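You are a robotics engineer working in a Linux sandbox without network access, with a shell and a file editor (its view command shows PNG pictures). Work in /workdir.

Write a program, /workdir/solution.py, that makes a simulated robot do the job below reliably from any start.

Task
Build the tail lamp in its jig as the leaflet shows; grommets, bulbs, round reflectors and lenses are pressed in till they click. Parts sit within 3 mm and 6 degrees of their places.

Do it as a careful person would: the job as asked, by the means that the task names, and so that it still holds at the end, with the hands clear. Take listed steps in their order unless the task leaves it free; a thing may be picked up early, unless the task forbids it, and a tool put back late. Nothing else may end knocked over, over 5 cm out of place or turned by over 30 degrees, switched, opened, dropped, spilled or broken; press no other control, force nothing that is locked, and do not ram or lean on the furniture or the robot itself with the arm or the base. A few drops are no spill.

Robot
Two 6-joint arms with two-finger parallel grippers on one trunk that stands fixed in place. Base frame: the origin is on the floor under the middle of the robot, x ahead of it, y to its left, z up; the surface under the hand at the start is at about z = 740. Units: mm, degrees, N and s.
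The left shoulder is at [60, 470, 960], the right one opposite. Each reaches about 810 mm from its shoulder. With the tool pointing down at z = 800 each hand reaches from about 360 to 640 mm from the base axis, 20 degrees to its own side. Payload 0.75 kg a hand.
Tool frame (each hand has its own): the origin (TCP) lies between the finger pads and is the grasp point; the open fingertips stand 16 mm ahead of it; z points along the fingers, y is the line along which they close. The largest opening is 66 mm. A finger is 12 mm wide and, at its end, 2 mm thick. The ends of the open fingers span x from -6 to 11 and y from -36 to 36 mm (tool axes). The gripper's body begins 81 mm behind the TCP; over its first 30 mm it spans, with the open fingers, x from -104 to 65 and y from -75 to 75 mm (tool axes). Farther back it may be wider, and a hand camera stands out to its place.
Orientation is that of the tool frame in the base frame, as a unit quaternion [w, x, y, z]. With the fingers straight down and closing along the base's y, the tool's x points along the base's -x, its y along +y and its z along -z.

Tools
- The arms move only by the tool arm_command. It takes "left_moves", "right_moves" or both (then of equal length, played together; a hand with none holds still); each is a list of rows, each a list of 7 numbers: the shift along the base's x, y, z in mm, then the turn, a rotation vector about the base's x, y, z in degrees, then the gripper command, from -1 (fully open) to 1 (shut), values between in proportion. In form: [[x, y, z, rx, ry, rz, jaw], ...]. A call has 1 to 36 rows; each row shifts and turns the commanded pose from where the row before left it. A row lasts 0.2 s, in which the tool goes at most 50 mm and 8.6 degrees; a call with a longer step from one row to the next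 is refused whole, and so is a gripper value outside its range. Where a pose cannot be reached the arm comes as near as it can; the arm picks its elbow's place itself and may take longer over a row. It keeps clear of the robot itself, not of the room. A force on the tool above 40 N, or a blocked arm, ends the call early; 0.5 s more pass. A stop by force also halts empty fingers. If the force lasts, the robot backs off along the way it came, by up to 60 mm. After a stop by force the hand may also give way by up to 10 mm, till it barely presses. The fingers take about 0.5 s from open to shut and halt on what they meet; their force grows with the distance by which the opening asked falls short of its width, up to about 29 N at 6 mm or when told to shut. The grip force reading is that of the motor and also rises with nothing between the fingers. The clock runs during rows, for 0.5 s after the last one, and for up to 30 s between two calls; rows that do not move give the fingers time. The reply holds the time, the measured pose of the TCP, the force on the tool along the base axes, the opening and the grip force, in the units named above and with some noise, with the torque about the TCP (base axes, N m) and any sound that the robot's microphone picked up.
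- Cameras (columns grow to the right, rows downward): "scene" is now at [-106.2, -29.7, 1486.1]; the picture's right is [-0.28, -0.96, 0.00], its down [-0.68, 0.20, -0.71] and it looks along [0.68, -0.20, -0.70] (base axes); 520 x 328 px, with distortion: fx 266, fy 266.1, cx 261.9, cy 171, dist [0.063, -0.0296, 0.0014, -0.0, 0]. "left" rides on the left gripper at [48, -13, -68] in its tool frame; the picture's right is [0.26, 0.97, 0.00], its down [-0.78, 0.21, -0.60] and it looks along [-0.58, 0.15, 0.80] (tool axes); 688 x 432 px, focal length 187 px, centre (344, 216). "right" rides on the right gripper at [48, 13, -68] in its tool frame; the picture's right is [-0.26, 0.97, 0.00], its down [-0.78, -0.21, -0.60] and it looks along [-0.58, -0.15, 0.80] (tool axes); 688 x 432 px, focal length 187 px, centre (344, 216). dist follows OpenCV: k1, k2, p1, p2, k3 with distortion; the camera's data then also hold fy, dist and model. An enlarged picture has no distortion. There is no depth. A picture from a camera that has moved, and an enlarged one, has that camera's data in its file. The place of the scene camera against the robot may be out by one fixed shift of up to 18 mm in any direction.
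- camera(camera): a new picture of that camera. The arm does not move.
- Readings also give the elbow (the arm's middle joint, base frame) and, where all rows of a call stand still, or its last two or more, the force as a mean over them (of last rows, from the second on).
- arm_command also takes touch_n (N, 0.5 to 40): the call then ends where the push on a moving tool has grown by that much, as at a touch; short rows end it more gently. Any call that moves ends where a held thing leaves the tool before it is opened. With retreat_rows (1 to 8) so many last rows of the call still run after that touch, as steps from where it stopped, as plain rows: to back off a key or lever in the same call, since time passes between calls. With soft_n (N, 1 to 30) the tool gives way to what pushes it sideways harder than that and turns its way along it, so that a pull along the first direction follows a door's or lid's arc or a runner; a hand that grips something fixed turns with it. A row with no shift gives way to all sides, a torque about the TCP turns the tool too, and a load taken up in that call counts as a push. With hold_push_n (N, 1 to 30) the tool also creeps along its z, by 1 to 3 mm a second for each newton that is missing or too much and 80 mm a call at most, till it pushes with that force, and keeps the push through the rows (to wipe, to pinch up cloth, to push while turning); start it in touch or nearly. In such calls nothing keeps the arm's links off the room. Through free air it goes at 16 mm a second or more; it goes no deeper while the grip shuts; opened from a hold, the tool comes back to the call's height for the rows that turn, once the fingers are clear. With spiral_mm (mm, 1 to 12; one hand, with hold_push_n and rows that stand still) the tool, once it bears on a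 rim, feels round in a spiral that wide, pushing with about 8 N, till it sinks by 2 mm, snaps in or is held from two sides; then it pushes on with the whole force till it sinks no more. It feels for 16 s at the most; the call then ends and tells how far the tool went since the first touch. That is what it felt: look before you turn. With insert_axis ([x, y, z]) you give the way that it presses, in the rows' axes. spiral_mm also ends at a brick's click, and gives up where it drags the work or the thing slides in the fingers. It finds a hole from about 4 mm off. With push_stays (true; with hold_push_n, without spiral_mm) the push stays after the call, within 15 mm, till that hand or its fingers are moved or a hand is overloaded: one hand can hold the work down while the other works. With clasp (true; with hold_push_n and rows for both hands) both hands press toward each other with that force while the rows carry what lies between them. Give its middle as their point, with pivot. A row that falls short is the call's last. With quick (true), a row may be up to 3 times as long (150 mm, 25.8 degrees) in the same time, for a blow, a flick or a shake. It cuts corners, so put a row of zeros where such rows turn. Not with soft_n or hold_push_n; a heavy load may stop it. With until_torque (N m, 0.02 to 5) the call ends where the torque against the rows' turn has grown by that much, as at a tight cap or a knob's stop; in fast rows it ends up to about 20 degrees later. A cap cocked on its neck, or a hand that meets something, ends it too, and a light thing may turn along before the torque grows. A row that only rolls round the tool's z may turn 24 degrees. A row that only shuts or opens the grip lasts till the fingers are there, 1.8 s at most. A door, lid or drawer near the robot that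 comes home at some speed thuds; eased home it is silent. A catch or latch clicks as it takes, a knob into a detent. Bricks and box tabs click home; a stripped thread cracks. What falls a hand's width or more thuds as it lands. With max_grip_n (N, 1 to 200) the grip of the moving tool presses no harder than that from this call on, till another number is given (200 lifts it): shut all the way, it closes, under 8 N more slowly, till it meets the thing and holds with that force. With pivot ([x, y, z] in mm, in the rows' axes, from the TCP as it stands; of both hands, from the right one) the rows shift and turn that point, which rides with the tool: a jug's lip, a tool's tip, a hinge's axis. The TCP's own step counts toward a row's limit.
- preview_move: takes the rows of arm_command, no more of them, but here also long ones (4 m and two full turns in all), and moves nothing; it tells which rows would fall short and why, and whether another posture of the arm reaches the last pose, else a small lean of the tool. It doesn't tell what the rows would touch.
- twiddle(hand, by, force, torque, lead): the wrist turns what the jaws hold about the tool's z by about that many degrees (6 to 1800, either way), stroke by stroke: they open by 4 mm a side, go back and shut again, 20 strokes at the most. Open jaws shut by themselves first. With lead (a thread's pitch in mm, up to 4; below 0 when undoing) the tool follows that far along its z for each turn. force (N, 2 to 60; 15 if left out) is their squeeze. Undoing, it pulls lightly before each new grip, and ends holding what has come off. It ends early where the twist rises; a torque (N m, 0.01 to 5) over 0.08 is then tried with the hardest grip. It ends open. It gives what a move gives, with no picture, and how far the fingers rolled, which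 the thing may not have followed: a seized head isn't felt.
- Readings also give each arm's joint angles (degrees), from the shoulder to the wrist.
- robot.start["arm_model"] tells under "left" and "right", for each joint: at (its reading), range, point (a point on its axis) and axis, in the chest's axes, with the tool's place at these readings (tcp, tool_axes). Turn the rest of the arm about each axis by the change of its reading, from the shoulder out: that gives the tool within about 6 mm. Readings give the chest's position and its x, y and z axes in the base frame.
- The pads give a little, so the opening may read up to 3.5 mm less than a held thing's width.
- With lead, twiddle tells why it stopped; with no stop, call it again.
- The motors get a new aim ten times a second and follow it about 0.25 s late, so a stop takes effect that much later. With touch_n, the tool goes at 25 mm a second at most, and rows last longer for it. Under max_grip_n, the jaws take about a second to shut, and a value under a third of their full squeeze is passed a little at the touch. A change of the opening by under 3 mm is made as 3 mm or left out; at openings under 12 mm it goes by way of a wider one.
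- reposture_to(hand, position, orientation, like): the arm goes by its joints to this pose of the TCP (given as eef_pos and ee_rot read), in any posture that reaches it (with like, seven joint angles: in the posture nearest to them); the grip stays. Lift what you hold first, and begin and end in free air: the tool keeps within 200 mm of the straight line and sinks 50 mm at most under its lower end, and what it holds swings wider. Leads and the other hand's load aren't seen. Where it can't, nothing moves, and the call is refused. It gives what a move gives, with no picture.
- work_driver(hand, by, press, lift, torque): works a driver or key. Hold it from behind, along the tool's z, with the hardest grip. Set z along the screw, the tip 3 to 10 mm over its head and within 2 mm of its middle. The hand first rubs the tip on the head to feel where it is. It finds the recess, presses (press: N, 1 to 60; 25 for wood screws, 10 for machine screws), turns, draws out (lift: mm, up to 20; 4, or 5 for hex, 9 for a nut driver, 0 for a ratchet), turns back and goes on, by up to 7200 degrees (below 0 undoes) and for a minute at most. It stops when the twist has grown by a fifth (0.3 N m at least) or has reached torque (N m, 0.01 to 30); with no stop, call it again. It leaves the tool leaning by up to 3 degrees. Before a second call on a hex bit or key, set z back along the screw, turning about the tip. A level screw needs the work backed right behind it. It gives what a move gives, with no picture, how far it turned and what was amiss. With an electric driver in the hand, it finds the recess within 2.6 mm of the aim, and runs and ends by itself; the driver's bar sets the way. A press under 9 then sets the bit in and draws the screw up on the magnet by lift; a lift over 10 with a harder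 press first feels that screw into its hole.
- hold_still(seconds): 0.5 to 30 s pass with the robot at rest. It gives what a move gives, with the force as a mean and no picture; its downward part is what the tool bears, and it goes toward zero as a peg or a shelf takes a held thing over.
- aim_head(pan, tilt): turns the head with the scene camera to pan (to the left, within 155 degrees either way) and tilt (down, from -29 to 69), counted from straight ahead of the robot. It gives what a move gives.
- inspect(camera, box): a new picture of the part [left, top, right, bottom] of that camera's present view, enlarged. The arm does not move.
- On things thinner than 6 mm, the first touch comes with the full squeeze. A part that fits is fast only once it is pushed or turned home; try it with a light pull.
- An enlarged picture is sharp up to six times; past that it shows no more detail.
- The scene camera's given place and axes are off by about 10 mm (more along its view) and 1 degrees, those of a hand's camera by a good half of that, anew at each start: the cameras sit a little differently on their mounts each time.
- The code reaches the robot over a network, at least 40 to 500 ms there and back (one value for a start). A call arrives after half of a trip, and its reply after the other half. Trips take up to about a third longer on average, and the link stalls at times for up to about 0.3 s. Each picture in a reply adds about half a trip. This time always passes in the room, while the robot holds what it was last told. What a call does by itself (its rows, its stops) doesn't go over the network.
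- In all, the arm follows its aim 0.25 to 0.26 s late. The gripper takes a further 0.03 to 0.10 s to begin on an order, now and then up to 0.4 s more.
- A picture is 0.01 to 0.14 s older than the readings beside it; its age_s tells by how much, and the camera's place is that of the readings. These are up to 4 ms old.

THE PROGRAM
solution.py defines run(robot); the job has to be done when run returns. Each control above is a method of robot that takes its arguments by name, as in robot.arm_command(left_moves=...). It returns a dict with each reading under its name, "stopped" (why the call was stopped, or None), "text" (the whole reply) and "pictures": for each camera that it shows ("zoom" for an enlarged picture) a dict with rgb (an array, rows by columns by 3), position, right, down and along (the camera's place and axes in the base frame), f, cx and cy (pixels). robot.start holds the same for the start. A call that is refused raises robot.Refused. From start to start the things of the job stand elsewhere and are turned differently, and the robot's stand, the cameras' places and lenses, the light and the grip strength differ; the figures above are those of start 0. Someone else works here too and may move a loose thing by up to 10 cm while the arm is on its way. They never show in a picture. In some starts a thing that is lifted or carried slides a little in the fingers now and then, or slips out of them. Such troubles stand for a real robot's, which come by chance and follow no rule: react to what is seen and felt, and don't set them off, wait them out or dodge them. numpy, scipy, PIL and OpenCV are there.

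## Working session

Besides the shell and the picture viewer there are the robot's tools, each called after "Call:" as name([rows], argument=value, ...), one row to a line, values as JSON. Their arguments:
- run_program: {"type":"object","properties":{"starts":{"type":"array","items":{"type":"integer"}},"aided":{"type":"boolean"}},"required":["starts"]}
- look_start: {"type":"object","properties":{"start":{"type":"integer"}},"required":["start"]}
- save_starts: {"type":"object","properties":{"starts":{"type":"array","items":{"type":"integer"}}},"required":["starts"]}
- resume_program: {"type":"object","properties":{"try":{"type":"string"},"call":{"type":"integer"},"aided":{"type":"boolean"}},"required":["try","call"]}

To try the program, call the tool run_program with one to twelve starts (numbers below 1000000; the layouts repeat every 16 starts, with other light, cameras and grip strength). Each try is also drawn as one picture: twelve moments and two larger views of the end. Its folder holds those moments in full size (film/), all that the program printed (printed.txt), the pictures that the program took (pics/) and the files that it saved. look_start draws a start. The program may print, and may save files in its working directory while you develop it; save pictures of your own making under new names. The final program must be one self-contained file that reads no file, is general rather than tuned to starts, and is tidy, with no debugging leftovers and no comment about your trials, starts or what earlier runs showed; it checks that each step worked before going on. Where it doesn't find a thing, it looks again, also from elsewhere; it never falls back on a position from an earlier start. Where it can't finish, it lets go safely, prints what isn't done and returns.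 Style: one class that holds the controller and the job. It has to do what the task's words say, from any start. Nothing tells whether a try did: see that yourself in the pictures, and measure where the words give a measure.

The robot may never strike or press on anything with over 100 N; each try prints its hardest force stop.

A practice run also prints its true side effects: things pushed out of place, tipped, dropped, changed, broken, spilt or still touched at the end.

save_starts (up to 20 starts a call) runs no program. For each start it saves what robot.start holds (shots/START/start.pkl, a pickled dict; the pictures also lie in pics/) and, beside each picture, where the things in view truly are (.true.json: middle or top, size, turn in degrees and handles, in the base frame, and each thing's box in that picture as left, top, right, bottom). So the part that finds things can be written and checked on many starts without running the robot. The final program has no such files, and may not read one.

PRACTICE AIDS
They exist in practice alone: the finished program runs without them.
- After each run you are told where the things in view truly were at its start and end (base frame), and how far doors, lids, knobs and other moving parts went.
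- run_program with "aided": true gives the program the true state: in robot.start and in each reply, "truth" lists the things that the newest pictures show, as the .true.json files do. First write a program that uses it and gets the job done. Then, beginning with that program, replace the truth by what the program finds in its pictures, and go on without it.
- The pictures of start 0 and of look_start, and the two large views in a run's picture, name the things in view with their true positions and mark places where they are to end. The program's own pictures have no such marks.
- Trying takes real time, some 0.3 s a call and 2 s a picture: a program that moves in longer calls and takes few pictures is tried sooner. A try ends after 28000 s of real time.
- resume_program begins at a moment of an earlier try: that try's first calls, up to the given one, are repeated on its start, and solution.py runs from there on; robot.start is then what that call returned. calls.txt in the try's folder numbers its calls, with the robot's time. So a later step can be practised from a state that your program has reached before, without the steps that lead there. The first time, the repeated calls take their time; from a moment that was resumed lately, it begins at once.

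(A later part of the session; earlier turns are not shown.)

```bash
cd /workdir && cat src/g_job.py
```

```text
    # ------------------------------------------------------------ looking round

    def survey(self):
        """Takes the hands out of the way and finds everything on the bench."""
        for arm in self.arms.values():
            if not arm.parked:
                self.park(arm)
        if not self.head.aimed:
            self.reply = self.robot.aim_head(pan=0, tilt=52)
        tiles = [self.enlarge((u, v)) for v in (-0.135, 0.135) for u in (-0.57, -0.155, 0.26, 0.675)]
        if not self.head.aimed:
            self.head.T, self.head.aimed = self.camera_pose(tiles[0]), True
        self.take_stock(make_view(self.head, *stitch(tiles)))

    def viewpoints(self, arm, target, azimuth, distance, stances):
        """Tool poses, with their costs, that have the hand's camera that far from a point and looking at it.

        A stance is the tool's tilt with the slope at which the camera looks down.
        """
        relief, options = self.relief(), []
        for swing in (0, -30, 30, -60, 60, -100, 100, -140, 140):
            for tilt, slope in stances:
                heading = turn(z=azimuth + swing)
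                eye = apply(pose(target) @ heading @ turn(y=slope), [-distance, 0, 0])
                T = pose(eye) @ heading @ turn(y=180 - tilt) @ pose(-arm.camera.T[:3, 3])
                while inverse(arm.hand, T)[2] < 42:
                    T[:2, 3] -= 10 * unit(T[:2, 3] - SHOULDER[arm.hand][:2])
                cost = (strain(arm.hand, T, self.wall) + self.crowding(relief, shift(z=-10) @ T[None], 66)[0]
                        + (swing / 70) ** 2 + slope / 50 + norm(apply(T, arm.camera.T[:3, 3]) - eye) / 60)
                options += [(cost, T)] * int(np.isfinite(cost))
        return options

    def view_from(self, arm, options, opening=66):
        if not options:
            raise Setback(f'the {arm.hand} hand finds no place to look from')
        self.travel(arm, min(options, key=lambda option: option[0])[1], opening)

    def orient(self, view, *but):
        """Places a hand's picture by the large things that it shows."""
        eye = inv(self.world(view.camera))
        shown = [(len(outline(view, thing.model.shape, eye @ self.world(thing))[0]), thing)
                 for thing in self.known(*but) if thing.model.radius > 100 and thing.parent is not view.camera.parent]
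        return [thing for count, thing in sorted(shown, key=lambda item: -item[0])[:2]
                if count > 100 and self.observe(view, thing)]

    def calibrate(self, arm):
        """Learns where the hand's camera sits by the fingers, and the arm's errors by the things on the bench."""
        landmark = self.housing if arm.hand == 'left' else self.trays[0]
        for thing, swing, tilt, opening in ((self.jig, 0, 15, 66), (landmark, 30, 0, 24), (self.jig, -35, 30, 66),
                                            (landmark, -30, 25, 66), (self.jig, 40, 10, 66)):
            target = self.middle(thing if thing.found else self.jig)
            azimuth = bearing(target - SHOULDER[arm.hand]) + swing
            self.view_from(arm, self.viewpoints(arm, target, azimuth, 230, [(tilt, 50), (0, 70)]), opening)
            if swing in (0, 30):
                fingers = kind(finger_shape(self.opening(arm))[:2])
                view = self.look(arm, apply(self.tool(arm), [4, 0, 0]), 25 + opening / 4)
                fit = self.sighting(view, arm.tool, fingers)
                if fit.score > 0.35:
                    self.fuse(arm.camera, arm.tool, fit.T, fit.information)
            self.orient(self.look(arm))

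    def loose(self, name):
        return [part for part in self.known() if part.name == name and not part.seat]

    def seek(self, name):
        """Looks for a missing part with the head camera, then from above with the hands' cameras."""
        self.survey()
        spots = [np.array([x, y, BENCH]) for x in (370, 520, 670) for y in range(-550, 551, 220)]
        home = self.middle(self.tray(name))
        for spot in sorted(spots, key=lambda point: norm(point - home)):
            if self.loose(name):
                return
            arm = self.arms['left' if spot[1] > 0 else 'right']
            self.view_from(arm, self.viewpoints(arm, spot, bearing(spot - SHOULDER[arm.hand]), 300, [(5, 75), (15, 60)]))
            self.orient(self.look(arm))
            view = self.look(arm, spot, 115)
            view.colours, view.scale = colour_maps(view.rgb), view.f / apply(inv(self.world(arm.camera)), spot)[2]
            view.workplace = 1 - silhouette(view, [(finger_shape(66), inv(arm.camera.T))], 4)
            self.find(view, name, 0.35)
        if not self.loose(name):
            self.mirages.clear()
            raise Setback(f'no {name} is to be seen')

    def examine(self, arm, part, azimuth):
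        """Looks at a loose part from the side and finds out just how it lies; an odd pose needs a second view to agree."""
        centre, options, seen = self.middle(part), [], False
        for cost, T in self.viewpoints(arm, centre, azimuth, 165 + part.model.radius / 2, [(20, 42), (5, 50), (5, 65)]):
            eye = inv(T @ arm.camera.T)
            covered = hidden(apply(eye @ self.world(part), part.model.points[::7]),
                             [(thing.model.shape, eye @ self.world(thing)) for thing in self.known(part)])
            options.append((cost + 4 * covered.mean(), T))
        for attempt in range(3):
            self.view_from(arm, options)
            options = [(cost - min(norm(gap(T, self.tool(arm))), 110) / 40, T) for cost, T in options]
            view = self.look(arm, self.middle(part), part.model.radius + 25)
            self.orient(view, part)
            if part.model.radius > 40:
                odd = self.on_lamp(part) or lean(self.world(part)) > 4
                if odd and not seen:
                    self.loosen(part, [6, 6, 10, 6, 6, 4])
                if self.observe(view, part, 0.4, [6, 6, 2, 2, 2, 6]):
                    if seen or not odd:
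                        return
                    seen = True
            else:
                view.colours, T = colour_maps(view.rgb), self.relative(arm.camera, part)[0]
                self.unexplained(view, part.model.colour, part)
                fit = self.recognise(view, part, project(view, apply(T, part.model.shape[0].centre)))
                known = self.judge(view, part, self.world(part), self.surroundings(view, part, T))
                if seen and known.merit > fit.merit - 0.08 and self.observe(view, part, 0.35, [1, 1, 4, 4, 4, 4]):
                    return self.respin(view, part)
                fit = max(fit, known, key=lambda option: option.merit)
                if fit.score > 0.35 and fit.merit > 0.3:
                    seen, upright = True, max(lean(fit.world), lean(self.world(part))) < 8
                    self.adopt(view, part, fit)
                    if upright and fit.score > 0.5 and fit.rough < 2:
                        return
            if attempt and not seen:
                self.miss(part)

    def miss(self, thing):
        self.mirages.append((thing.name, self.middle(thing)))
        thing.found = False
        raise Setback(f'the {thing.name} is not where it was seen')

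    # ------------------------------------------------------------ handling

    def holds(self, arm):
        return -5 < self.opening(arm) - arm.width < 3

    def seize(self, plan):
        """Comes down on a thing till the open fingers stand round it, and shuts them."""
        arm, thing = plan.arm, plan.part

        def above(height):
            T = self.world(thing) @ plan.grasp
            return pose(height * unit(UP - T[2, 1] * T[:3, 1])) @ T

        top = apply(self.world(thing), thing.model.points)[:, 2].max() - apply(above(0), PINCH)[2]
        self.travel(arm, above(top + 28), 66)
        self.loosen(thing, [0.5, 0.5, 0, 0, 0, 0.5])
        view = self.look(arm, self.middle(thing), thing.model.radius + 10)
        if not self.observe(view, thing, 0.35, [6, 6, 1.5 * (thing is not self.jig), 0, 0, 8]):
            self.miss(thing)
        self.respin(view, thing)
        arm.jaw, arm.width = min(plan.width + 9, 66), plan.width
        for _ in range(2):
            self.settle(arm, above(top + 9), 2, 3)
            if norm(self.settle(arm, above(0), 1.4, 4, weights=(0.8, 1.4, 1))) < 4:
                return self.grip(arm, 0, 16 if thing.name == 'grommet' else 200)
        raise Setback(f'the fingers did not get round the {thing.name}')

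    def take(self, plan):
        """Grips a part and checks by their opening that the fingers have it; they centre it between them."""
        arm, part, hold = plan.arm, plan.part, apply(plan.grasp, PINCH)
        self.seize(plan)
        arm.held, arm.origin, part.votes = part, self.world(part), 0.6 * part.votes
        self.attach(part, arm.tool)
        if not self.holds(arm):
            raise Setback(f'the fingers did not close on the {part.name}')
        self.loosen(part, [0.7, 1.5, 0.5, 3, 2, 3], self.tool(arm) @ pose(PINCH))
        across = np.r_[part.T[1, :3], np.radians(np.cross(hold, part.T[1, :3]))] / 0.25
        self.fuse(arm.tool, part, shift(y=-0.15 - apply(part.T, hold)[1]) @ part.T, np.outer(across, across))
        if part.name == 'grommet':
            part.model = squashed(part.model, part.T[1, :3], self.opening(arm) + 1.25)

    def is_latched(self, arm, seat):
        """Tries a gripped part with a light pull: if it is latched, the housing comes up with it."""
        start, spot = self.tool(arm), self.world(seat)[:3, 3]
        self.observe(self.look(arm, spot, 70), self.housing)
        self.settle(arm, shift(z=6) @ start, 1.5, 3)
        view, before, spot = self.look(arm, spot, 70), self.covariance.copy(), self.world(seat)[:3, 3]
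        self.loosen(self.housing, [0, 0, 4, 2, 2, 0], pose(spot))
        lifted, self.covariance = self.world(arm.camera) @ self.sighting(view, self.housing).T @ seat.T, before
        latched = lifted[2, 3] - spot[2] > (self.tool(arm)[2, 3] - start[2, 3]) / 2 - 0.5
        if latched:
            self.push(arm, start, -4 * UP)
            self.loosen(self.housing, [0.7, 0.7, 0.3, 0.2, 0.2, 0.4])
        return latched

    def lift(self, arm, height=30):
        self.glide(arm, shift(z=height) @ self.tool(arm), rest=0)

    def let_go(self, arm, parent=None, height=38):
        """Opens the fingers a little and draws them up and away."""
        part, arm.held = arm.held, None
        part.model = KINDS[part.name]
        self.ease(arm)
        self.attach(part, parent)
        self.loosen(part, [1, 1, 2, 4, 4, 3])
        self.grip(arm, max(arm.width, self.opening(arm)) + 6)
        self.lift(arm, height)

    def sight(self, arm, seat=None):
        """Measures the held part and its seat, or else the things round it, in one picture."""
        part, pads = arm.held, self.tool(arm) @ pose(PINCH)
        if not self.holds(arm):
            raise Setback(f'the {part.name} has slipped out')
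        aim = (self.middle(part) + self.world(seat or part)[:3, 3]) / 2
        view = self.look(arm, aim, part.model.radius + 22)
        self.loosen(part, [0.3, 0.1, 0.3, 0.5, 2, 0.5], pads)
        if not any(self.observe(view, part, 0.3, [4 * k, 0.5, 4 * k, 3, 12 * k, 3], pads) for k in (1, 2.5)):
            raise Setback(f'the {part.name} has turned in the fingers')
        if seat:
            self.loosen(seat.parent, [0.3, 0.3, 0, 0, 0, 0.15])
            if not self.observe(view, seat.parent, 0.3, [4, 4, 0.5, 0, 0, 2]) and seat.parent is self.housing:
                raise Setback('the housing is not where it was seen')
            if part is self.housing:
                overhead = self.glance(self.middle(part))
                self.observe(overhead, self.jig, 0.25)
                self.observe(overhead, part, 0.25)
        else:
            self.orient(view)
        return view

    def put_down(self, arm, places):
        """Sets the held part down gently at the best of these places."""
        part, (W, like) = arm.held, self.release_pose(arm, places)

        def over(height):
            return shift(z=height) @ W @ like @ inv(part.T)

        self.travel(arm, over(22))
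        with suppress(Setback):
            self.sight(arm)
        self.settle(arm, over(3), 2, 2)
        self.push(arm, over(0), -2 * UP)
        self.let_go(arm)

    def slide_jig(self, plan):
        """Grips the jig, bears half of its weight and draws it over the bench, as hard as it takes."""
        arm, pull, done = plan.arm, 0, 0
        self.seize(plan)
        start = self.world(self.jig)
        grasp, way = inv(start) @ self.tool(arm), gap(start, plan.goal)
        length = norm(way * (1, 1, 0, 0, 0, 2))

        def place():
            heading = turn(z=bearing(self.tool(arm)[:, 1]) - bearing(grasp[:, 1]))
            return shift(*(self.pinch(arm) - apply(heading @ grasp, PINCH))[:2], BENCH) @ heading

        for _ in range(45):
            if done > length - 4 or not self.holds(arm):
                break
            force = pull * start[:3, :3] @ way[:3] / length + 15 * UP
            if not self.push(arm, nudge(start, way * min(1, (done + 8) / length)) @ grasp, force):
                break
            before, done = done, gap(start, place()) @ (way * (1, 1, 0, 0, 0, 4)) / length
            pull = np.clip(pull + 1.5 - (done - before) / 5, 0, 24)
        self.assume(self.jig, place(), [6, 6, 0.2, 0.05, 0.05, 4])
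        self.ease(arm)
        self.grip(arm, plan.width + 14)
        self.lift(arm, 80)
        if not self.observe(self.look(arm), self.jig) or done < length - 20:
            raise Setback('the jig did not slide to its place')

    # ------------------------------------------------------------ fitting

    def offset(self, part, seat):
        """The shift of a part from its seat, and the least turn that would bring it there."""
        S, W = self.world(seat), self.world(part)
        D = inv(S) @ W
        angle = norm(rotvec(likenesses(part.model) @ D), axis=1).min() if part.model.symmetry else lean(D)
        return W[:3, 3] - S[:3, 3], angle

    def insert(self, arm, seat):
        """Feels the held part into its seat, trying round it where it meets the rim, and pushes it down."""
        part, how, (_, like) = arm.held, HANDLING[seat.name], self.release_pose(arm, [self.world(seat)])

        def over(height, aside=(0, 0, 0)):
            twist = turn(z=aside[2] * 140 / part.model.radius * bool(part.model.symmetry))
            return shift(*aside[:2], height) @ self.world(seat) @ twist @ like @ inv(part.T)

        def height():
            return self.offset(part, seat)[0][2]

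        self.travel(arm, over(how.entry + 22))
        self.respin(self.sight(arm, seat), part)
        like = self.release_pose(arm, [self.world(seat)])[1]
        if norm(rotvec(inv(over(0)) @ self.tool(arm))) > 25:
            self.travel(arm, over(how.entry + 22))
        for attempt, aside in enumerate(SEEK):
            if attempt % 2 == 0:
                self.settle(arm, over(how.entry + 6), 2, 2, part.T[:3, 3])
                self.sight(arm, seat)
            self.settle(arm, over(how.entry + 3, aside), 1, 4, part.T[:3, 3])
            self.glide(arm, over(how.entry - 3, aside), 2.5)
            for force in (4, 7):
                self.push(arm, over(height() - 1, aside), -force * UP)
            if height() > how.entry - 2.2 and not self.clicked:
                self.ease(arm)
                continue
            aside = *self.offset(part, seat)[0][:2] / 2, aside[2]
            for force in range(10, 1 + (how.push if lean(self.tool(arm)) > 152 else min(how.push, 10)), 4):
                if self.clicked or not self.push(arm, over(height(), aside), -force * UP):
                    break
            if self.clicked:
                return
            self.ease(arm)
            self.sight(arm, seat)
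            if height() < how.entry - 2.2 and self.is_started(part, seat):
                return
        raise Setback(f'the {part.name} does not go in')

    def press(self, part):
        """Presses on a part's top with the fingertips, harder and harder till it clicks or is down."""
        how, top = HANDLING[part.name], apply(self.world(part), part.model.height * UP)
        stances = [(turn(z=azimuth) @ turn(y=180 - tilt), np.array([4 + np.clip(tilt / 2, -5, 5), 0, 16]))
                   for azimuth in range(0, 360, 10) for tilt in range(-10, 46, 5)]
        tools = np.array([pose(top + 6 * UP) @ heading @ pose(-tip) for heading, tip in stances])
        costs = self.pose_costs(self.relief(part), tools, how.tips, 9) + ((180 - lean(tools)) / 15) ** 2
        costs += [norm(rotvec(inv(self.tool(arm)) @ tools), axis=1) / 60 + 4 * arm.parked for arm in self.arms.values()]
        hand, best = np.unravel_index(costs.argmin(), costs.shape)
        arm, (heading, tip) = self.arms[HANDS[hand]], stances[best]

        def over(z):
            return shift(*top[:2], z) @ heading @ pose(-tip)

        if np.isinf(costs.min()):
            raise Setback(f'no hand can press on the {part.name}')
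        self.travel(arm, over(top[2] + 15), how.tips)
        self.grip(arm, how.tips)
        self.observe(self.look(arm, top, 60), self.housing)
        top = apply(self.world(part), part.model.height * UP)
        self.settle(arm, over(top[2] + 5), 1.2, 4, tip)
        self.push(arm, over(top[2]), -4 * UP)
        for force in (10, 16, 22, 26, 30, 34) if how.clicks else (8, 12, 14):
            if self.clicked or not self.push(arm, over(apply(self.tool(arm), tip)[2]), -force * UP):
                break
        self.ease(arm)
        self.lift(arm, 25)
        return arm

    def is_started(self, part, seat):
        """Whether a part stands in its seat straight enough to be pressed home."""
        shifted, turned = self.offset(part, seat)
        return shifted[2] < HANDLING[part.name].entry and norm(shifted[:2]) < 3.2 and turned < 330 / part.model.radius

    def is_home(self, part, seat):
        shifted, turned = self.offset(part, seat)
        return norm(shifted) < 2.5 and turned < min(6, 250 / part.model.radius)

    def fit(self, arm, seat):
        """Puts the held part into its seat, presses it till it clicks and looks whether it is home."""
        part, how, self.clicked = arm.held, HANDLING[seat.name], False
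        self.insert(arm, seat)
        self.let_go(arm, seat.parent, 30)
        try:
            for presses in range(3):
                view = self.look(arm, self.middle(part), part.model.radius + 30)
                self.observe(view, seat.parent, 0.3, [3, 3, 2, 1, 1, 2] * (seat.parent is self.housing))
                self.assume(part, seat.T, [0.5, 0.5, 3, 1.5, 1.5, 1], seat.parent)
                seen = self.observe(view, part, 0.3, [3, 3, 4, 10, 10, 3])
                if self.clicked if how.clicks else seen and self.is_home(part, seat):
                    return self.record(part, seat)
                if presses == 2 or not (seen and how.tips and self.is_started(part, seat)):
                    raise Setback(f'the {part.name} is not home')
                arm = self.press(part)
        finally:
            if not part.seat:
                self.attach(part, None)

    def record(self, part, seat):
        """Notes a part as fitted; should the housing have left its place meanwhile, that is to be done again."""
        part.seat, seat.part, nest = seat, part, self.seats[0]
        self.attach(part, seat.parent)
        if HANDLING[part.name].clicks:
            self.assume(part, seat.T, np.full(6, 0.3), seat.parent)
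        if norm(self.offset(self.housing, nest)[0]) > 4:
            self.housing.seat = nest.part = None
            self.attach(self.housing, None)

    # ------------------------------------------------------------ the job

    def handle(self, plan, seats):
        """Looks closely at a part, takes it, and fits it or puts it down elsewhere."""
        part, centre = plan.part, self.middle(plan.part)
        if np.isfinite(plan.cost):
            self.examine(plan.arm, part, bearing((self.world(part) @ plan.grasp)[:, 1]) - 90)
        else:
            hand = 'left' if centre[1] > 0 else 'right'
            self.examine(self.arms[hand], part, bearing(centre - SHOULDER[hand]))
        under = next((seat for seat in seats if norm(self.offset(part, seat)[0]) < 7), None)
        if under and not HANDLING[part.name].clicks and self.is_home(part, under):
            return self.record(part, under)
        plan = self.plan(part, seats)
        if np.isinf(plan.cost):
            raise Setback(f'there is no way to take the {part.name}')
        self.take(plan)
        if under and HANDLING[part.name].clicks and self.is_latched(plan.arm, under):
            self.let_go(plan.arm, self.housing)
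            return self.record(part, under)
        self.lift(plan.arm)
        if part.name.endswith('bulb'):
            self.respin(self.sight(plan.arm), part)
        if plan.stop is None:
            self.fit(plan.arm, plan.seat)
        else:
            self.put_down(plan.arm, [plan.stop])

    def open_seats(self):
        """The empty seats of the leaflet's first unfinished step."""
        empty = [seat for seat in self.seats if not seat.part]
        return [seat for seat in empty if seat.name == empty[0].name]

    def advance(self):
        """Handles the part that is easiest to bring to one of the open seats."""
        seats = self.open_seats()
        if not self.loose(seats[0].name):
            self.seek(seats[0].name)
        plans = [self.plan(part, seats) for part in self.loose(seats[0].name)]
        self.handle(min(plans, key=lambda plan: plan.cost - 50 * self.on_lamp(plan.part)), seats)

    def clear_hands(self):
        """After a setback: sets down what a hand still holds and draws the hands up."""
        for arm in self.arms.values():
            part = arm.held
            if part and self.holds(arm):
                with suppress(Setback):
                    self.lift(arm)
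                    rests = part.model.rests
                    tilts = {*HANDLING[part.name].stops, rests[abs(rests - lean(arm.origin)).argmin()]}
                    self.put_down(arm, self.resting_places(self.relief(part), part, tilts) or [arm.origin])
            with suppress(Setback):
                if arm.held:
                    self.let_go(arm)
                    part.found = False
                elif not arm.parked:
                    self.lift(arm)

    def persist(self, step, done, tries):
        """Repeats a step till it is done, with a fresh look after every setback; tells whether it got done."""
        look = False
        for _ in range(tries):
            if done():
                break
            try:
                if look:
                    self.survey()
                look = False
                step()
            except Setback as trouble:
                print(f'Trying again: {trouble}.')
                self.clear_hands()
                look = True
        return done()

    def prepare(self):
        """Finds the things and learns the arms' errors."""
        if not self.jig.found:
            self.survey()
        if not self.jig.found:
            raise Setback('the jig is not to be seen')
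        for arm in self.arms.values():
            if not arm.calibrated:
                self.calibrate(arm)
                arm.calibrated = True
        self.map_bench()

    def place_jig(self):
        """Brings the jig within easy reach of both arms, after moving what lies in its way."""
        plan = self.plan_slide()
        if not plan:
            self.jig_placed = True
        elif plan.in_way:
            cv2.fillConvexPoly(self.lane, cv2.convexHull((plan.track - GRID).reshape(-1, 2)[:, ::-1].astype('i4')), 1)
            self.lane = cv2.dilate(self.lane, disc(15))
            self.handle(self.plan(plan.in_way[0], []), [])
        else:
            self.slide_jig(plan)

    def build(self):
        """Goes through the leaflet's steps in their order."""
        if self.persist(self.prepare, lambda: all(arm.calibrated for arm in self.arms.values()), 4):
            self.persist(self.place_jig, lambda: self.jig_placed, 6)
            self.lane[:] = 0
            for count in range(len(self.seats)):
                if not self.persist(self.advance, lambda: sum(bool(seat.part) for seat in self.seats) > count, 12):
                    break
        for arm in self.arms.values():
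            with suppress(Setback):
                if not arm.parked:
                    self.park(arm)
        undone = [seat.name for seat in self.seats if not seat.part]
        print('Not fitted: ' + ', '.join(undone) if undone else 'The tail lamp is built.')


def run(robot):
    LampBuilder(robot).build()
```

```bash
cd /workdir && cat src/a_geo.py src/b_shapes.py
```

```text
"""Builds the tail lamp in its jig.

Things are found by colour in the head camera's view and located by fitting their outlines. One Kalman filter
holds their poses together with the errors of the arms and cameras. A planner picks the hand, the grasp and any
regrasp; every grasp and every fit is checked by feel and by sight. Units are mm, degrees, N and s.
"""
from contextlib import suppress
from types import SimpleNamespace as Record

import cv2
import numpy as np
from numpy.linalg import inv, norm
from scipy.spatial.transform import Rotation

# ---------------------------------------------------------------- geometry


def rot(vector):
    return cv2.Rodrigues(np.radians(np.asarray(vector, float)))[0]


def rotvec(R):
    return Rotation.from_matrix(R[..., :3, :3]).as_rotvec(degrees=True)


def pose(position=(0, 0, 0), R=np.eye(3)):
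    T = np.eye(4)
    T[:3, :3], T[:3, 3] = R, position
    return T


def shift(x=0, y=0, z=0):
    return pose((x, y, z))


def turn(x=0, y=0, z=0):
    return pose(R=rot((x, y, z)))


def unit(v):
    return v / np.maximum(norm(v, axis=-1, keepdims=True), 1e-9)


def apply(T, points):
    return np.asarray(points, float) @ T[:3, :3].T + T[:3, 3]


def nudge(T, step):
    return T @ pose(step[:3], rot(step[3:]))


def gap(A, B):
    """The step that nudges pose A onto pose B."""
    D = inv(A) @ B
    return np.r_[D[:3, 3], rotvec(D)]


def adjoint(T):
    """Turns a small step in the axes of T into the same step in the outer axes."""
    A = np.zeros((6, 6))
    A[:3, :3] = A[3:, 3:] = T[:3, :3]
    A[:3, 3:] = np.radians(np.cross(T[:3, 3], T[:3, :3].T).T)
    return A


def lean(T):
    return np.degrees(np.arccos(np.clip(T[..., 2, 2], -1, 1)))


def bearing(v):
    return np.degrees(np.arctan2(v[..., 1], v[..., 0]))


# ---------------------------------------------------------------- the robot

HANDS = 'left', 'right'
SHOULDER = {'left': np.array([60, 470, 960.]), 'right': np.array([60, -470, 960.])}
MOUNT = {'left': pose([48, -13, -68], rot([-31.16, -23.92, 72.4])),
         'right': pose([48, 13, -68], rot([-25.7, -33.45, 100.85]))}
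JOINT_AXES = 2, 1, 1, 2, 1, 2
LINKS = (0, 0, 0), (60, 0, 300), (0, 0, 300), (0, 0, 0), (0, 0, 0), (0, 0, 199.8)
STIFFNESS = np.array([0.75, 4.63, 3.96, 0.18, 0.65, 0.18])  # N m per degree
PINCH = np.array([4, 0, 12.])  # where the finger pads bear, in the tool frame
HULL = np.array([(x, side * y, z) for x, y, z in ((-26, 75, -81), (28, 75, -81), (67, 25, -78), (-105, 22, -96))
                 for side in (-1, 1)] + [(0, 0, -200)])  # the corners of the hand, and the wrist
HULL_ROOM = np.array([15] * 8 + [65])
BENCH = 740
UP = np.array([0, 0, 1.])


def chain(hand, joints):
    """The tool pose, and the step of the tool (in its own axes) for one degree of each joint."""
    T, screws = pose(SHOULDER[hand]), []
    for axis, angle, link in zip(JOINT_AXES, joints, LINKS):
        screws.append(adjoint(T)[:, 3 + axis])
        T = T @ turn(*np.eye(3)[axis] * angle) @ pose(link)
    return T, adjoint(inv(T)) @ np.transpose(screws)


def forward(hand, joints):
    T = pose(SHOULDER[hand])
    for axis, angle, link in zip(JOINT_AXES, joints, LINKS):
        T = T @ turn(*np.eye(3)[axis] * angle) @ pose(link)
    return T


def inverse(hand, T):
    """Joint angles for one or many tool poses; out of reach the elbow comes out straight."""
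    wrist = T[..., :3, 3] - LINKS[5][2] * T[..., :3, 2] - SHOULDER[hand]
    upper, fore, span = norm(LINKS[1]), LINKS[2][2], norm(wrist, axis=-1)
    crook = np.arctan2(LINKS[1][0], LINKS[1][2])
    waist = np.arctan2(wrist[..., 1], wrist[..., 0])
    elbow = np.arccos(np.clip((span ** 2 - upper ** 2 - fore ** 2) / (2 * upper * fore), -1, 1)) + crook
    shoulder = (np.arccos(wrist[..., 2] / span) - crook
                - np.arccos(np.clip((span ** 2 + upper ** 2 - fore ** 2) / (2 * upper * span), -1, 1)))
    M = Rotation.from_euler('ZY', np.stack([waist, shoulder + elbow], -1)).inv().as_matrix() @ T[..., :3, :3]
    return np.degrees(np.stack([waist, shoulder, elbow, np.arctan2(M[..., 1, 2], M[..., 0, 2]),
                                np.arccos(M[..., 2, 2].clip(-1, 1)), np.arctan2(M[..., 2, 1], -M[..., 2, 0])], -1))


def strain(hand, T, wall):
    """How awkward tool poses are for an arm: about 0 when easy, infinite beyond its range, the trunk or the wall."""
    q = inverse(hand, T)
    room = np.concatenate([np.minimum(q - [-120, -60, 30, -125, 14, -165], [120, 68, 165, 125, 118, 165] - q),
                           leeway(T, wall)], -1)
    cost = np.maximum(1 - room / [1, 7, 25, 80, 20, 30, 15, 25], 0) ** 2 @ [1, 4, 2, 1, 1, 1, 1, 1]
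    return np.where((room > 0).all(-1), cost, np.inf)


def leeway(T, wall):
    """How much nearer the hand and wrist may come to the robot's trunk and to the wall on its right."""
    P = HULL @ np.swapaxes(T[..., :3, :3], -1, -2) + T[..., None, :3, 3]
    trunk = (P[..., 0] + (P[..., 2] - 900).clip(0)).min(-1) - 183
    return np.stack([trunk, (P[..., 1] - HULL_ROOM).min(-1) - wall], -1)


def torques(hand, joints, force, point=PINCH):
    """Joint torques (N m) that put a force (base axes) on a point of the tool."""
    T, J = chain(hand, joints)
    f = np.asarray(force, float) @ T[:3, :3]
    return (np.degrees(f @ J[:3]) + np.cross(point, f) @ J[3:]) / 1000


# ---------------------------------------------------------------- shapes


def loft(colour, rings):
    """A solid skinned over rings of points."""
    V = np.asarray(rings, float)
    W = np.roll(V, -1, 1)
    quads = np.stack([V[:-1], W[:-1], W[1:], V[1:]], 2).reshape(-1, 4, 3)
    areas = np.cross(quads[:, 2] - quads[:, 0], quads[:, 3] - quads[:, 1]) / 2
    normals = unit(areas)
    face = np.arange(len(quads)).reshape(len(V) - 1, -1)
    first = 0 if np.allclose(V[0], V[-1]) else 1
    ends = np.concatenate([np.stack([V, W], 2)[first:-1].reshape(-1, 2, 3),
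                           np.stack([V[:-1], V[1:]], 2).reshape(-1, 2, 3)])
    sides = np.concatenate([np.stack([face, np.roll(face, 1, 0)], 2)[first:].reshape(-1, 2),
                            np.stack([face, np.roll(face, 1, 1)], 2).reshape(-1, 2)])
    centre = (V.min((0, 1)) + V.max((0, 1))) / 2
    return Record(colour=colour, points=V.reshape(-1, 3), quads=quads, areas=areas, normals=normals, ends=ends,
                  sides=sides, sharp=(normals[sides[:, 0]] * normals[sides[:, 1]]).sum(1) < 0.8,
                  centre=centre, radius=norm(V - centre, axis=2).max())


def lathe(colour, profile, x=0, y=0, facets=32):
    a = np.arange(facets) * 2 * np.pi / facets
    circle = np.c_[np.cos(a), np.sin(a), 0 * a] * (1 + 3.3 / facets ** 2)
    return loft(colour, [circle * r + (x, y, z) for r, z in profile])


def tube(colour, inner, outer, low, high, x=0, y=0):
    return lathe(colour, [(inner, low), (outer, low), (outer, high), (inner, high), (inner, low)], x, y, 24)


def plate(colour, outline, low, high):
    edge = np.asarray(outline, float)
    hub = edge * 0 + edge.mean(0)
    return loft(colour, [np.c_[ring, np.full(len(edge), z)]
                         for ring, z in ((hub, low), (edge, low), (edge, high), (hub, high))])


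def block(colour, a, b, low, high, x=0, y=0):
    return plate(colour, [(x + a, y + b), (x - a, y + b), (x - a, y - b), (x + a, y - b)], low, high)


def rounded(colour, profile, x=0):
    """A solid of rounded rectangles, each given as half length, half width, corner radius and height."""
    a = np.radians([k * 90 + t for k in range(4) for t in (0, 30, 60, 90)])
    sx, sy = np.repeat([1, -1, -1, 1], 4), np.repeat([1, 1, -1, -1], 4)
    return loft(colour, [np.c_[x + sx * (long - r) + r * np.cos(a), sy * (wide - r) + r * np.sin(a), np.full(16, z)]
                         for long, wide, r, z in profile])


def finger_shape(opening):
    rings = np.array([[(27, 24, -62), (-29, 24, -62), (-29, 7.7, -62), (27, 7.7, -62)],
                      [(18.04, 21.94, -30), (-17.4, 21.94, -30), (-17.4, 4.51, -30), (18.04, 4.51, -30)],
                      [(8.93, 1.66, 16), (-1.03, 1.66, 15.6), (-1.03, -0.07, 15.6), (8.93, -0.07, 16)],
                      [(4, 0.8, 15.8)] * 4]) + (0, opening / 2, 0)
    return [loft('dark', (rings[rows] * (1, side, 1))[:, ::side])
            for rows in (slice(1, 4), slice(0, 2)) for side in (1, -1)]


def jig_shape():
    pin = [(0, 10), (3.9, 10), (3.9, 26), (1.6, 32), (0, 32)]
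    return ([block('brown', 137.5, 80.6, 2, 10, 0, -11), block('white', 118, 26.2, 10, 22, 0, 4),
             block('white', 50, 16.1, 10, 22, 0, -60)]
            + [tube('white', 8.5, 14, 10, 21.7, x, 48) for x in (-92, 0, 92)]
            + [lathe(None, pin, side * x, y, 12)
               for side in (-1, 1) for x, y in ((46, 38.4), (128.4, 5), (93.9, -59.6))])


def housing_shape():
    solids = [plate('dark', [(124, 34), (-124, 34), (-124, -30), (-58, -82), (58, -82), (124, -30)], 0, 4)]
    ear = (7.7, 0.4), (14, 0.4), (14, 5.4), (13.5, 6), (8.7, 6), (7.7, 5), (7.7, 0.4)
    solids += [lathe('dark', ear, x, 48, 24) for x in (-92, 0, 92)]
    solids += [tube('dark', 3, 12, 4, 12.2, x, -58) for x in (-30, 30)]
    for x in (-92, -27, 27, 92):
        solids += [tube('dark', 0, 14, 4, 14, x), lathe(None, [(0, 14), (11, 14), (11, 21.2), (10.2, 22), (0, 22)], x),
                   block(None, 8.2, 2.7, 22, 22.01, x)]
    wall = (5.9, 5.7, 4), (0, 3, 4), (0, 3, 23), (3.3, 1, 23), (3.3, 1, 28), (4.3, 1, 30), (5.9, 5.7, 30), (5.9, 5.7, 4)
    return solids + [rounded('dark', [(half - inset, 28.05 - inset, r, z) for inset, r, z in wall], x)
                     for x, half in ((-92, 29.05), (0, 58.05), (92, 29.05))]


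def lens_shape(colour, half):
    top = [(half - 2 + 2 * np.cos(a), 26 + 2 * np.cos(a), 2, 33.6 + 2.4 * np.sin(a)) for a in np.radians([0, 30, 60, 90])]
    return [rounded(colour, [(0, 0, 0, 0), (half, 28, 2, 0), *top, (0, 0, 0, 36)])]


def bulb_shape(colour):
    glass = (0, 14), (8.9, 14), (10, 17.7), (10, 34.9), (8, 39.7), (6, 41), (3, 42), (0, 42)
    return [lathe(colour, glass), tube(None, 0, 8.9, 11.7, 14), block(None, 8, 2.1, 0, 11.7)]


def tray_shape():
    return [block('wood', 154.2, 139.6, 0, 9), block('white', 5.3, 60, 9, 9.1, -145.5)]


def bulb_tray_shape():
    solids = tray_shape()
    for y in (-108, -36, 36, 108):
        solids += [tube('wood', 0, 9.6, 9, 12.5, 104, y), tube('dark', 0, 10.8, 9, 21.2, 30, y),
                   block(None, 2.3, 8, 21.2, 21.21, 30, y)]
    for y in (-80, 0, 80):
        solids += [tube('dark', 8, 12, 9, 16, -39, y), tube('dark', 4.5, 8.7, 9, 23, -106.5, y)]
    return solids


def kind(shape, symmetry=1, rests=(0,)):
    """symmetry: the number of like turns about z, 0 for a round thing; rests: the tilts at which it lies still."""
    points = np.concatenate([solid.points for solid in shape])
    centre = (points.min(0) + points.max(0)) / 2
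    return Record(shape=shape, colour=shape[0].colour, symmetry=symmetry, points=points, centre=centre,
                  height=points[:, 2].max(), radius=norm(points - centre, axis=1).max(), rests=np.array(rests))


KINDS = {
    'jig': kind(jig_shape()),
    'bulb tray': kind(bulb_tray_shape()),
    'lens tray': kind(tray_shape() + [tube('dark', 3.5, 8, 9, 20, -112, y) for y in (15, 90.5)]),
    'housing': kind(housing_shape()),
    'grommet': kind([lathe('dark', [(4.45, 0), (6, 0), (7.6, 1.2), (7.6, 8), (11, 8), (11, 14.7), (9.8, 16),
                                    (5.25, 16), (4.45, 15.2), (4.45, 0)])], 0, (0, 65, 90, 180)),
    'collar': kind([lathe('brass', [(3, 0), (3.2, 0), (4.25, 1.1), (4.25, 14), (9, 14), (9, 16), (6.5, 16),
                                    (6.5, 23.2), (6, 24), (3, 24), (3, 0)])], 0, (0, 71, 107, 180)),
    'bowl': kind([lathe('chrome', [(11.4, 0), (14, 0), (14, 7), (18.85, 11), (20.9, 16), (21, 20), (21, 26), (19.4, 26),
                                   (19.4, 16.5), (17.5, 12), (11.4, 5.4), (11.4, 0)], facets=40)], 0, (0, 21, 66, 180)),
    'white bulb': kind(bulb_shape('white'), 2, (0, 90)),
    'amber bulb': kind(bulb_shape('amber'), 2, (0, 90)),
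    'reflector': kind([lathe('red', [(0, 8), (19, 8), (19, 17), (18, 18), (0, 18)], facets=40),
                       lathe('dark', [(0, 0), (1.7, 0), (2.9, 2.5), (2.9, 8), (0, 8)], facets=16)], 0, (0, 25, 90, 180)),
    'red lens': kind(lens_shape('red', 58), 2),
    'amber lens': kind(lens_shape('amber', 29), 2),
}


# The steps of the leaflet after the housing: each part with its place in the housing's frame.
SEATS = ([('grommet', shift(x, 48, -1)) for x in (-92, 0, 92)]
         + [('collar', shift(x, 48, 1)) for x in (-92, 0, 92)]
         + [('bowl', shift(x, 0, 14)) for x in (-92, -27, 27, 92)]
         + [('white bulb', shift(x, 0, 11)) for x in (-27, 27)]
         + [('amber bulb', shift(x, 0, 11)) for x in (-92, 92)]
         + [('reflector', shift(x, -58, 4.2)) for x in (-30, 30)]
         + [('red lens', shift(0, 0, 22))]
         + [('amber lens', shift(x, 0, 22)) for x in (-92, 92)])
NEST = shift(0, 0, 22)  # the housing in the jig's frame
SLOTS = [shift(30, y, 10.7) @ turn(z=90) for y in (-108, -36, 36, 108)]  # a bulb in each holder of its tray
RINGS = [(-39, y, 12.5) for y in (-80, 0, 80)]  # the middle of each holder for a grommet
FIXTURES = 'jig', 'bulb tray', 'lens tray'


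def attitudes(model):
    """The ways in which a thing may lie, in two lists: the usual and the rest."""
    if model.radius > 40:
        return [[turn(z=a) for a in range(0, 360 // model.symmetry, 10)]]
    spins = (0, 60, 120) if model.symmetry else [0]
    tilts = (30, 60, 90) if model.symmetry else (25, 47, 68, 90, 108, 145)
    return [[turn(z=a) for a in spins] + [turn(x=180)] * (180 in model.rests),
            [turn(z=a) @ turn(x=tilt) @ turn(z=spin) for tilt in tilts for a in range(0, 360, 20) for spin in spins]]


def likelihood(model, W):
    """A bonus for standing upright, and a penalty for a tilt at which the thing could not lie by itself."""
    return 0.05 * (lean(W) < 8) - 0.012 * np.clip(abs(lean(W) - model.rests).min() - 5, 0, 15)


def handling(holds, low, entry=0, push=0, tips=0, clicks=False, stops=(0,)):
    """How a part is handled.

    holds: its width between the fingers, or for each place where it can be gripped x, y, azimuth and width;
    low: the height down to which the fingers reach; entry: how far above its place it meets the lead-in; push: the
    hardest push on it while it is gripped; tips: the opening at which the fingertips can press on its top;
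    clicks: whether it snaps in; stops: the tilts at which it may be put down.
    """
    holds = [(0, 0, 0, holds)] if np.isscalar(holds) else holds
    return Record(holds=holds, low=low, entry=entry, push=push, tips=tips, clicks=clicks, stops=stops)


JIG_HOLDS = [(x, y, a, width) for x, y, width in ((-22, 4, 52), (22, 4, 52), (0, -60, 32)) for a in (0, 180)]
HOUSING_HOLDS = ([(x, 0, a, 56) for x in (0, -28, 28) for a in (0, 180)]
                 + [(x, -4, a, 16.7) for x in (-60.5, 60.5) for a in (90, 270)])
BULB_HOLDS = [(0, 0, a, 20) for a in range(0, 180, 10)]
HANDLING = {
    'jig': handling(JIG_HOLDS, 12.5),
    'housing': handling(HOUSING_HOLDS, 14, entry=10, push=10),
    'grommet': handling(22, 10, entry=6.5, push=8, tips=13, clicks=True, stops=(0, 65, 90)),
    'collar': handling(13, 18.5, entry=14, push=14, tips=7, stops=(0, 71, 107)),
    'bowl': handling(42, 18.5, entry=8, push=10, stops=(0, 66)),
    'white bulb': handling(BULB_HOLDS, 26, entry=11, push=22, tips=4, clicks=True, stops=(0, 90)),
    'amber bulb': handling(BULB_HOLDS, 26, entry=11, push=22, tips=4, clicks=True, stops=(0, 90)),
    'reflector': handling(38, 10, entry=8, push=22, tips=13, clicks=True, stops=(25, 90)),
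    'red lens': handling([(x, 0, 0, 56) for x in (0, -25, 25)], 20, entry=7, push=10, tips=24, clicks=True),
    'amber lens': handling([(x, 0, 0, 56) for x in (0, -14, 14)] + [(0, 0, 90, 58)], 20, entry=7, push=10, tips=24,
                           clicks=True),
}


def likenesses(model):
    """The turns that leave a thing looking the same."""
    return np.array([turn(z=a) for a in range(0, 360, 360 // (model.symmetry or 36))])


def grasps(name):
    """Tool poses in a part's frame: at each of its holds, and tilted about the line on which the fingers close."""
    model, how, options = KINDS[name], HANDLING[name], []
    for x, y, azimuth, width in how.holds:
        for tilt in np.arange(-60, 61, 7.5) if model.radius > 40 else np.arange(-180, 180, 7.5):
            ahead = abs(rot([0, tilt, 0])[2]) @ (5, 0, 4)  # how far the fingertips reach beyond the pads' middle
            height = (min(how.low + ahead, model.height - 1) if abs(tilt) < 70 else
                      min(how.low + 3, model.height - 2 - ahead) if abs(tilt) > 120 else how.low + 3)
            T = shift(x, y, height) @ turn(z=azimuth) @ turn(y=180 - tilt) @ pose(-PINCH)
            options.append((T, width, tilt, 2 * abs(x) / model.radius))
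    poses, widths, tilts, levers = map(np.array, zip(*options))
    return Record(poses=likenesses(model)[:, None] @ poses, widths=widths, tilts=tilts, levers=levers)


def squashed(model, across, width):
    """A rubber ring that is squeezed to that width along a direction in its frame."""
    ring, across = model.shape[0], unit(across * (1, 1, 0))
    give, along = 1 - min(width / np.ptp(ring.points[:, 0]), 1), np.cross(across, UP)
    stretch = np.eye(3) - give * np.outer(across, across) + 0.15 * give * np.outer(along, along)
    return kind([loft(ring.colour, ring.points.reshape(-1, 32, 3) @ stretch)], 0, model.rests)


def footprint(points):
    """A grid over the bottom of the box round some points."""
    (x0, y0, z), (x1, y1, _) = points.min(0), points.max(0)
    return np.array([(x, y, z) for x in np.linspace(x0, x1, 2 + int(x1 - x0) // 12)
                     for y in np.linspace(y0, y1, 2 + int(y1 - y0) // 12)])


def hand_points(opening):
    """Points on the fingers, and on the gripper's body and cameras, in the tool frame."""
    fingers = []
    for z in (*range(16, -15, -3), -19, -24, -30, -40, -50, -62):
        left, right, inner, outer = (np.interp(z, [-62, -30, 16], edge) for edge in
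                                     ((-29, -17.4, -1), (27, 18, 9), (7.7, 4.5, 0), (24, 22, 1.7)))
        ring = [(x, y) for x in np.linspace(left, right, 3 if z > 0 else 5) for y in (inner, outer)]
        ring += [(x, (inner + outer) / 2) for x in (left, right) if z < 8]
        fingers += [(x, side * (opening / 2 + y), z) for x, y in ring for side in (-1, 1)]
    body = [np.mgrid[-26:28:5j, -75:75:13j, -81:-80], np.mgrid[-105:-40:6j, -22:22:5j, -96:-95],
            np.mgrid[42:58:2j, -25:25:5j, -65:-64], np.mgrid[67:68, -25:25:5j, -78:-77]]
    return np.array(fingers), np.hstack([part.reshape(3, -1) for part in body]).T
```

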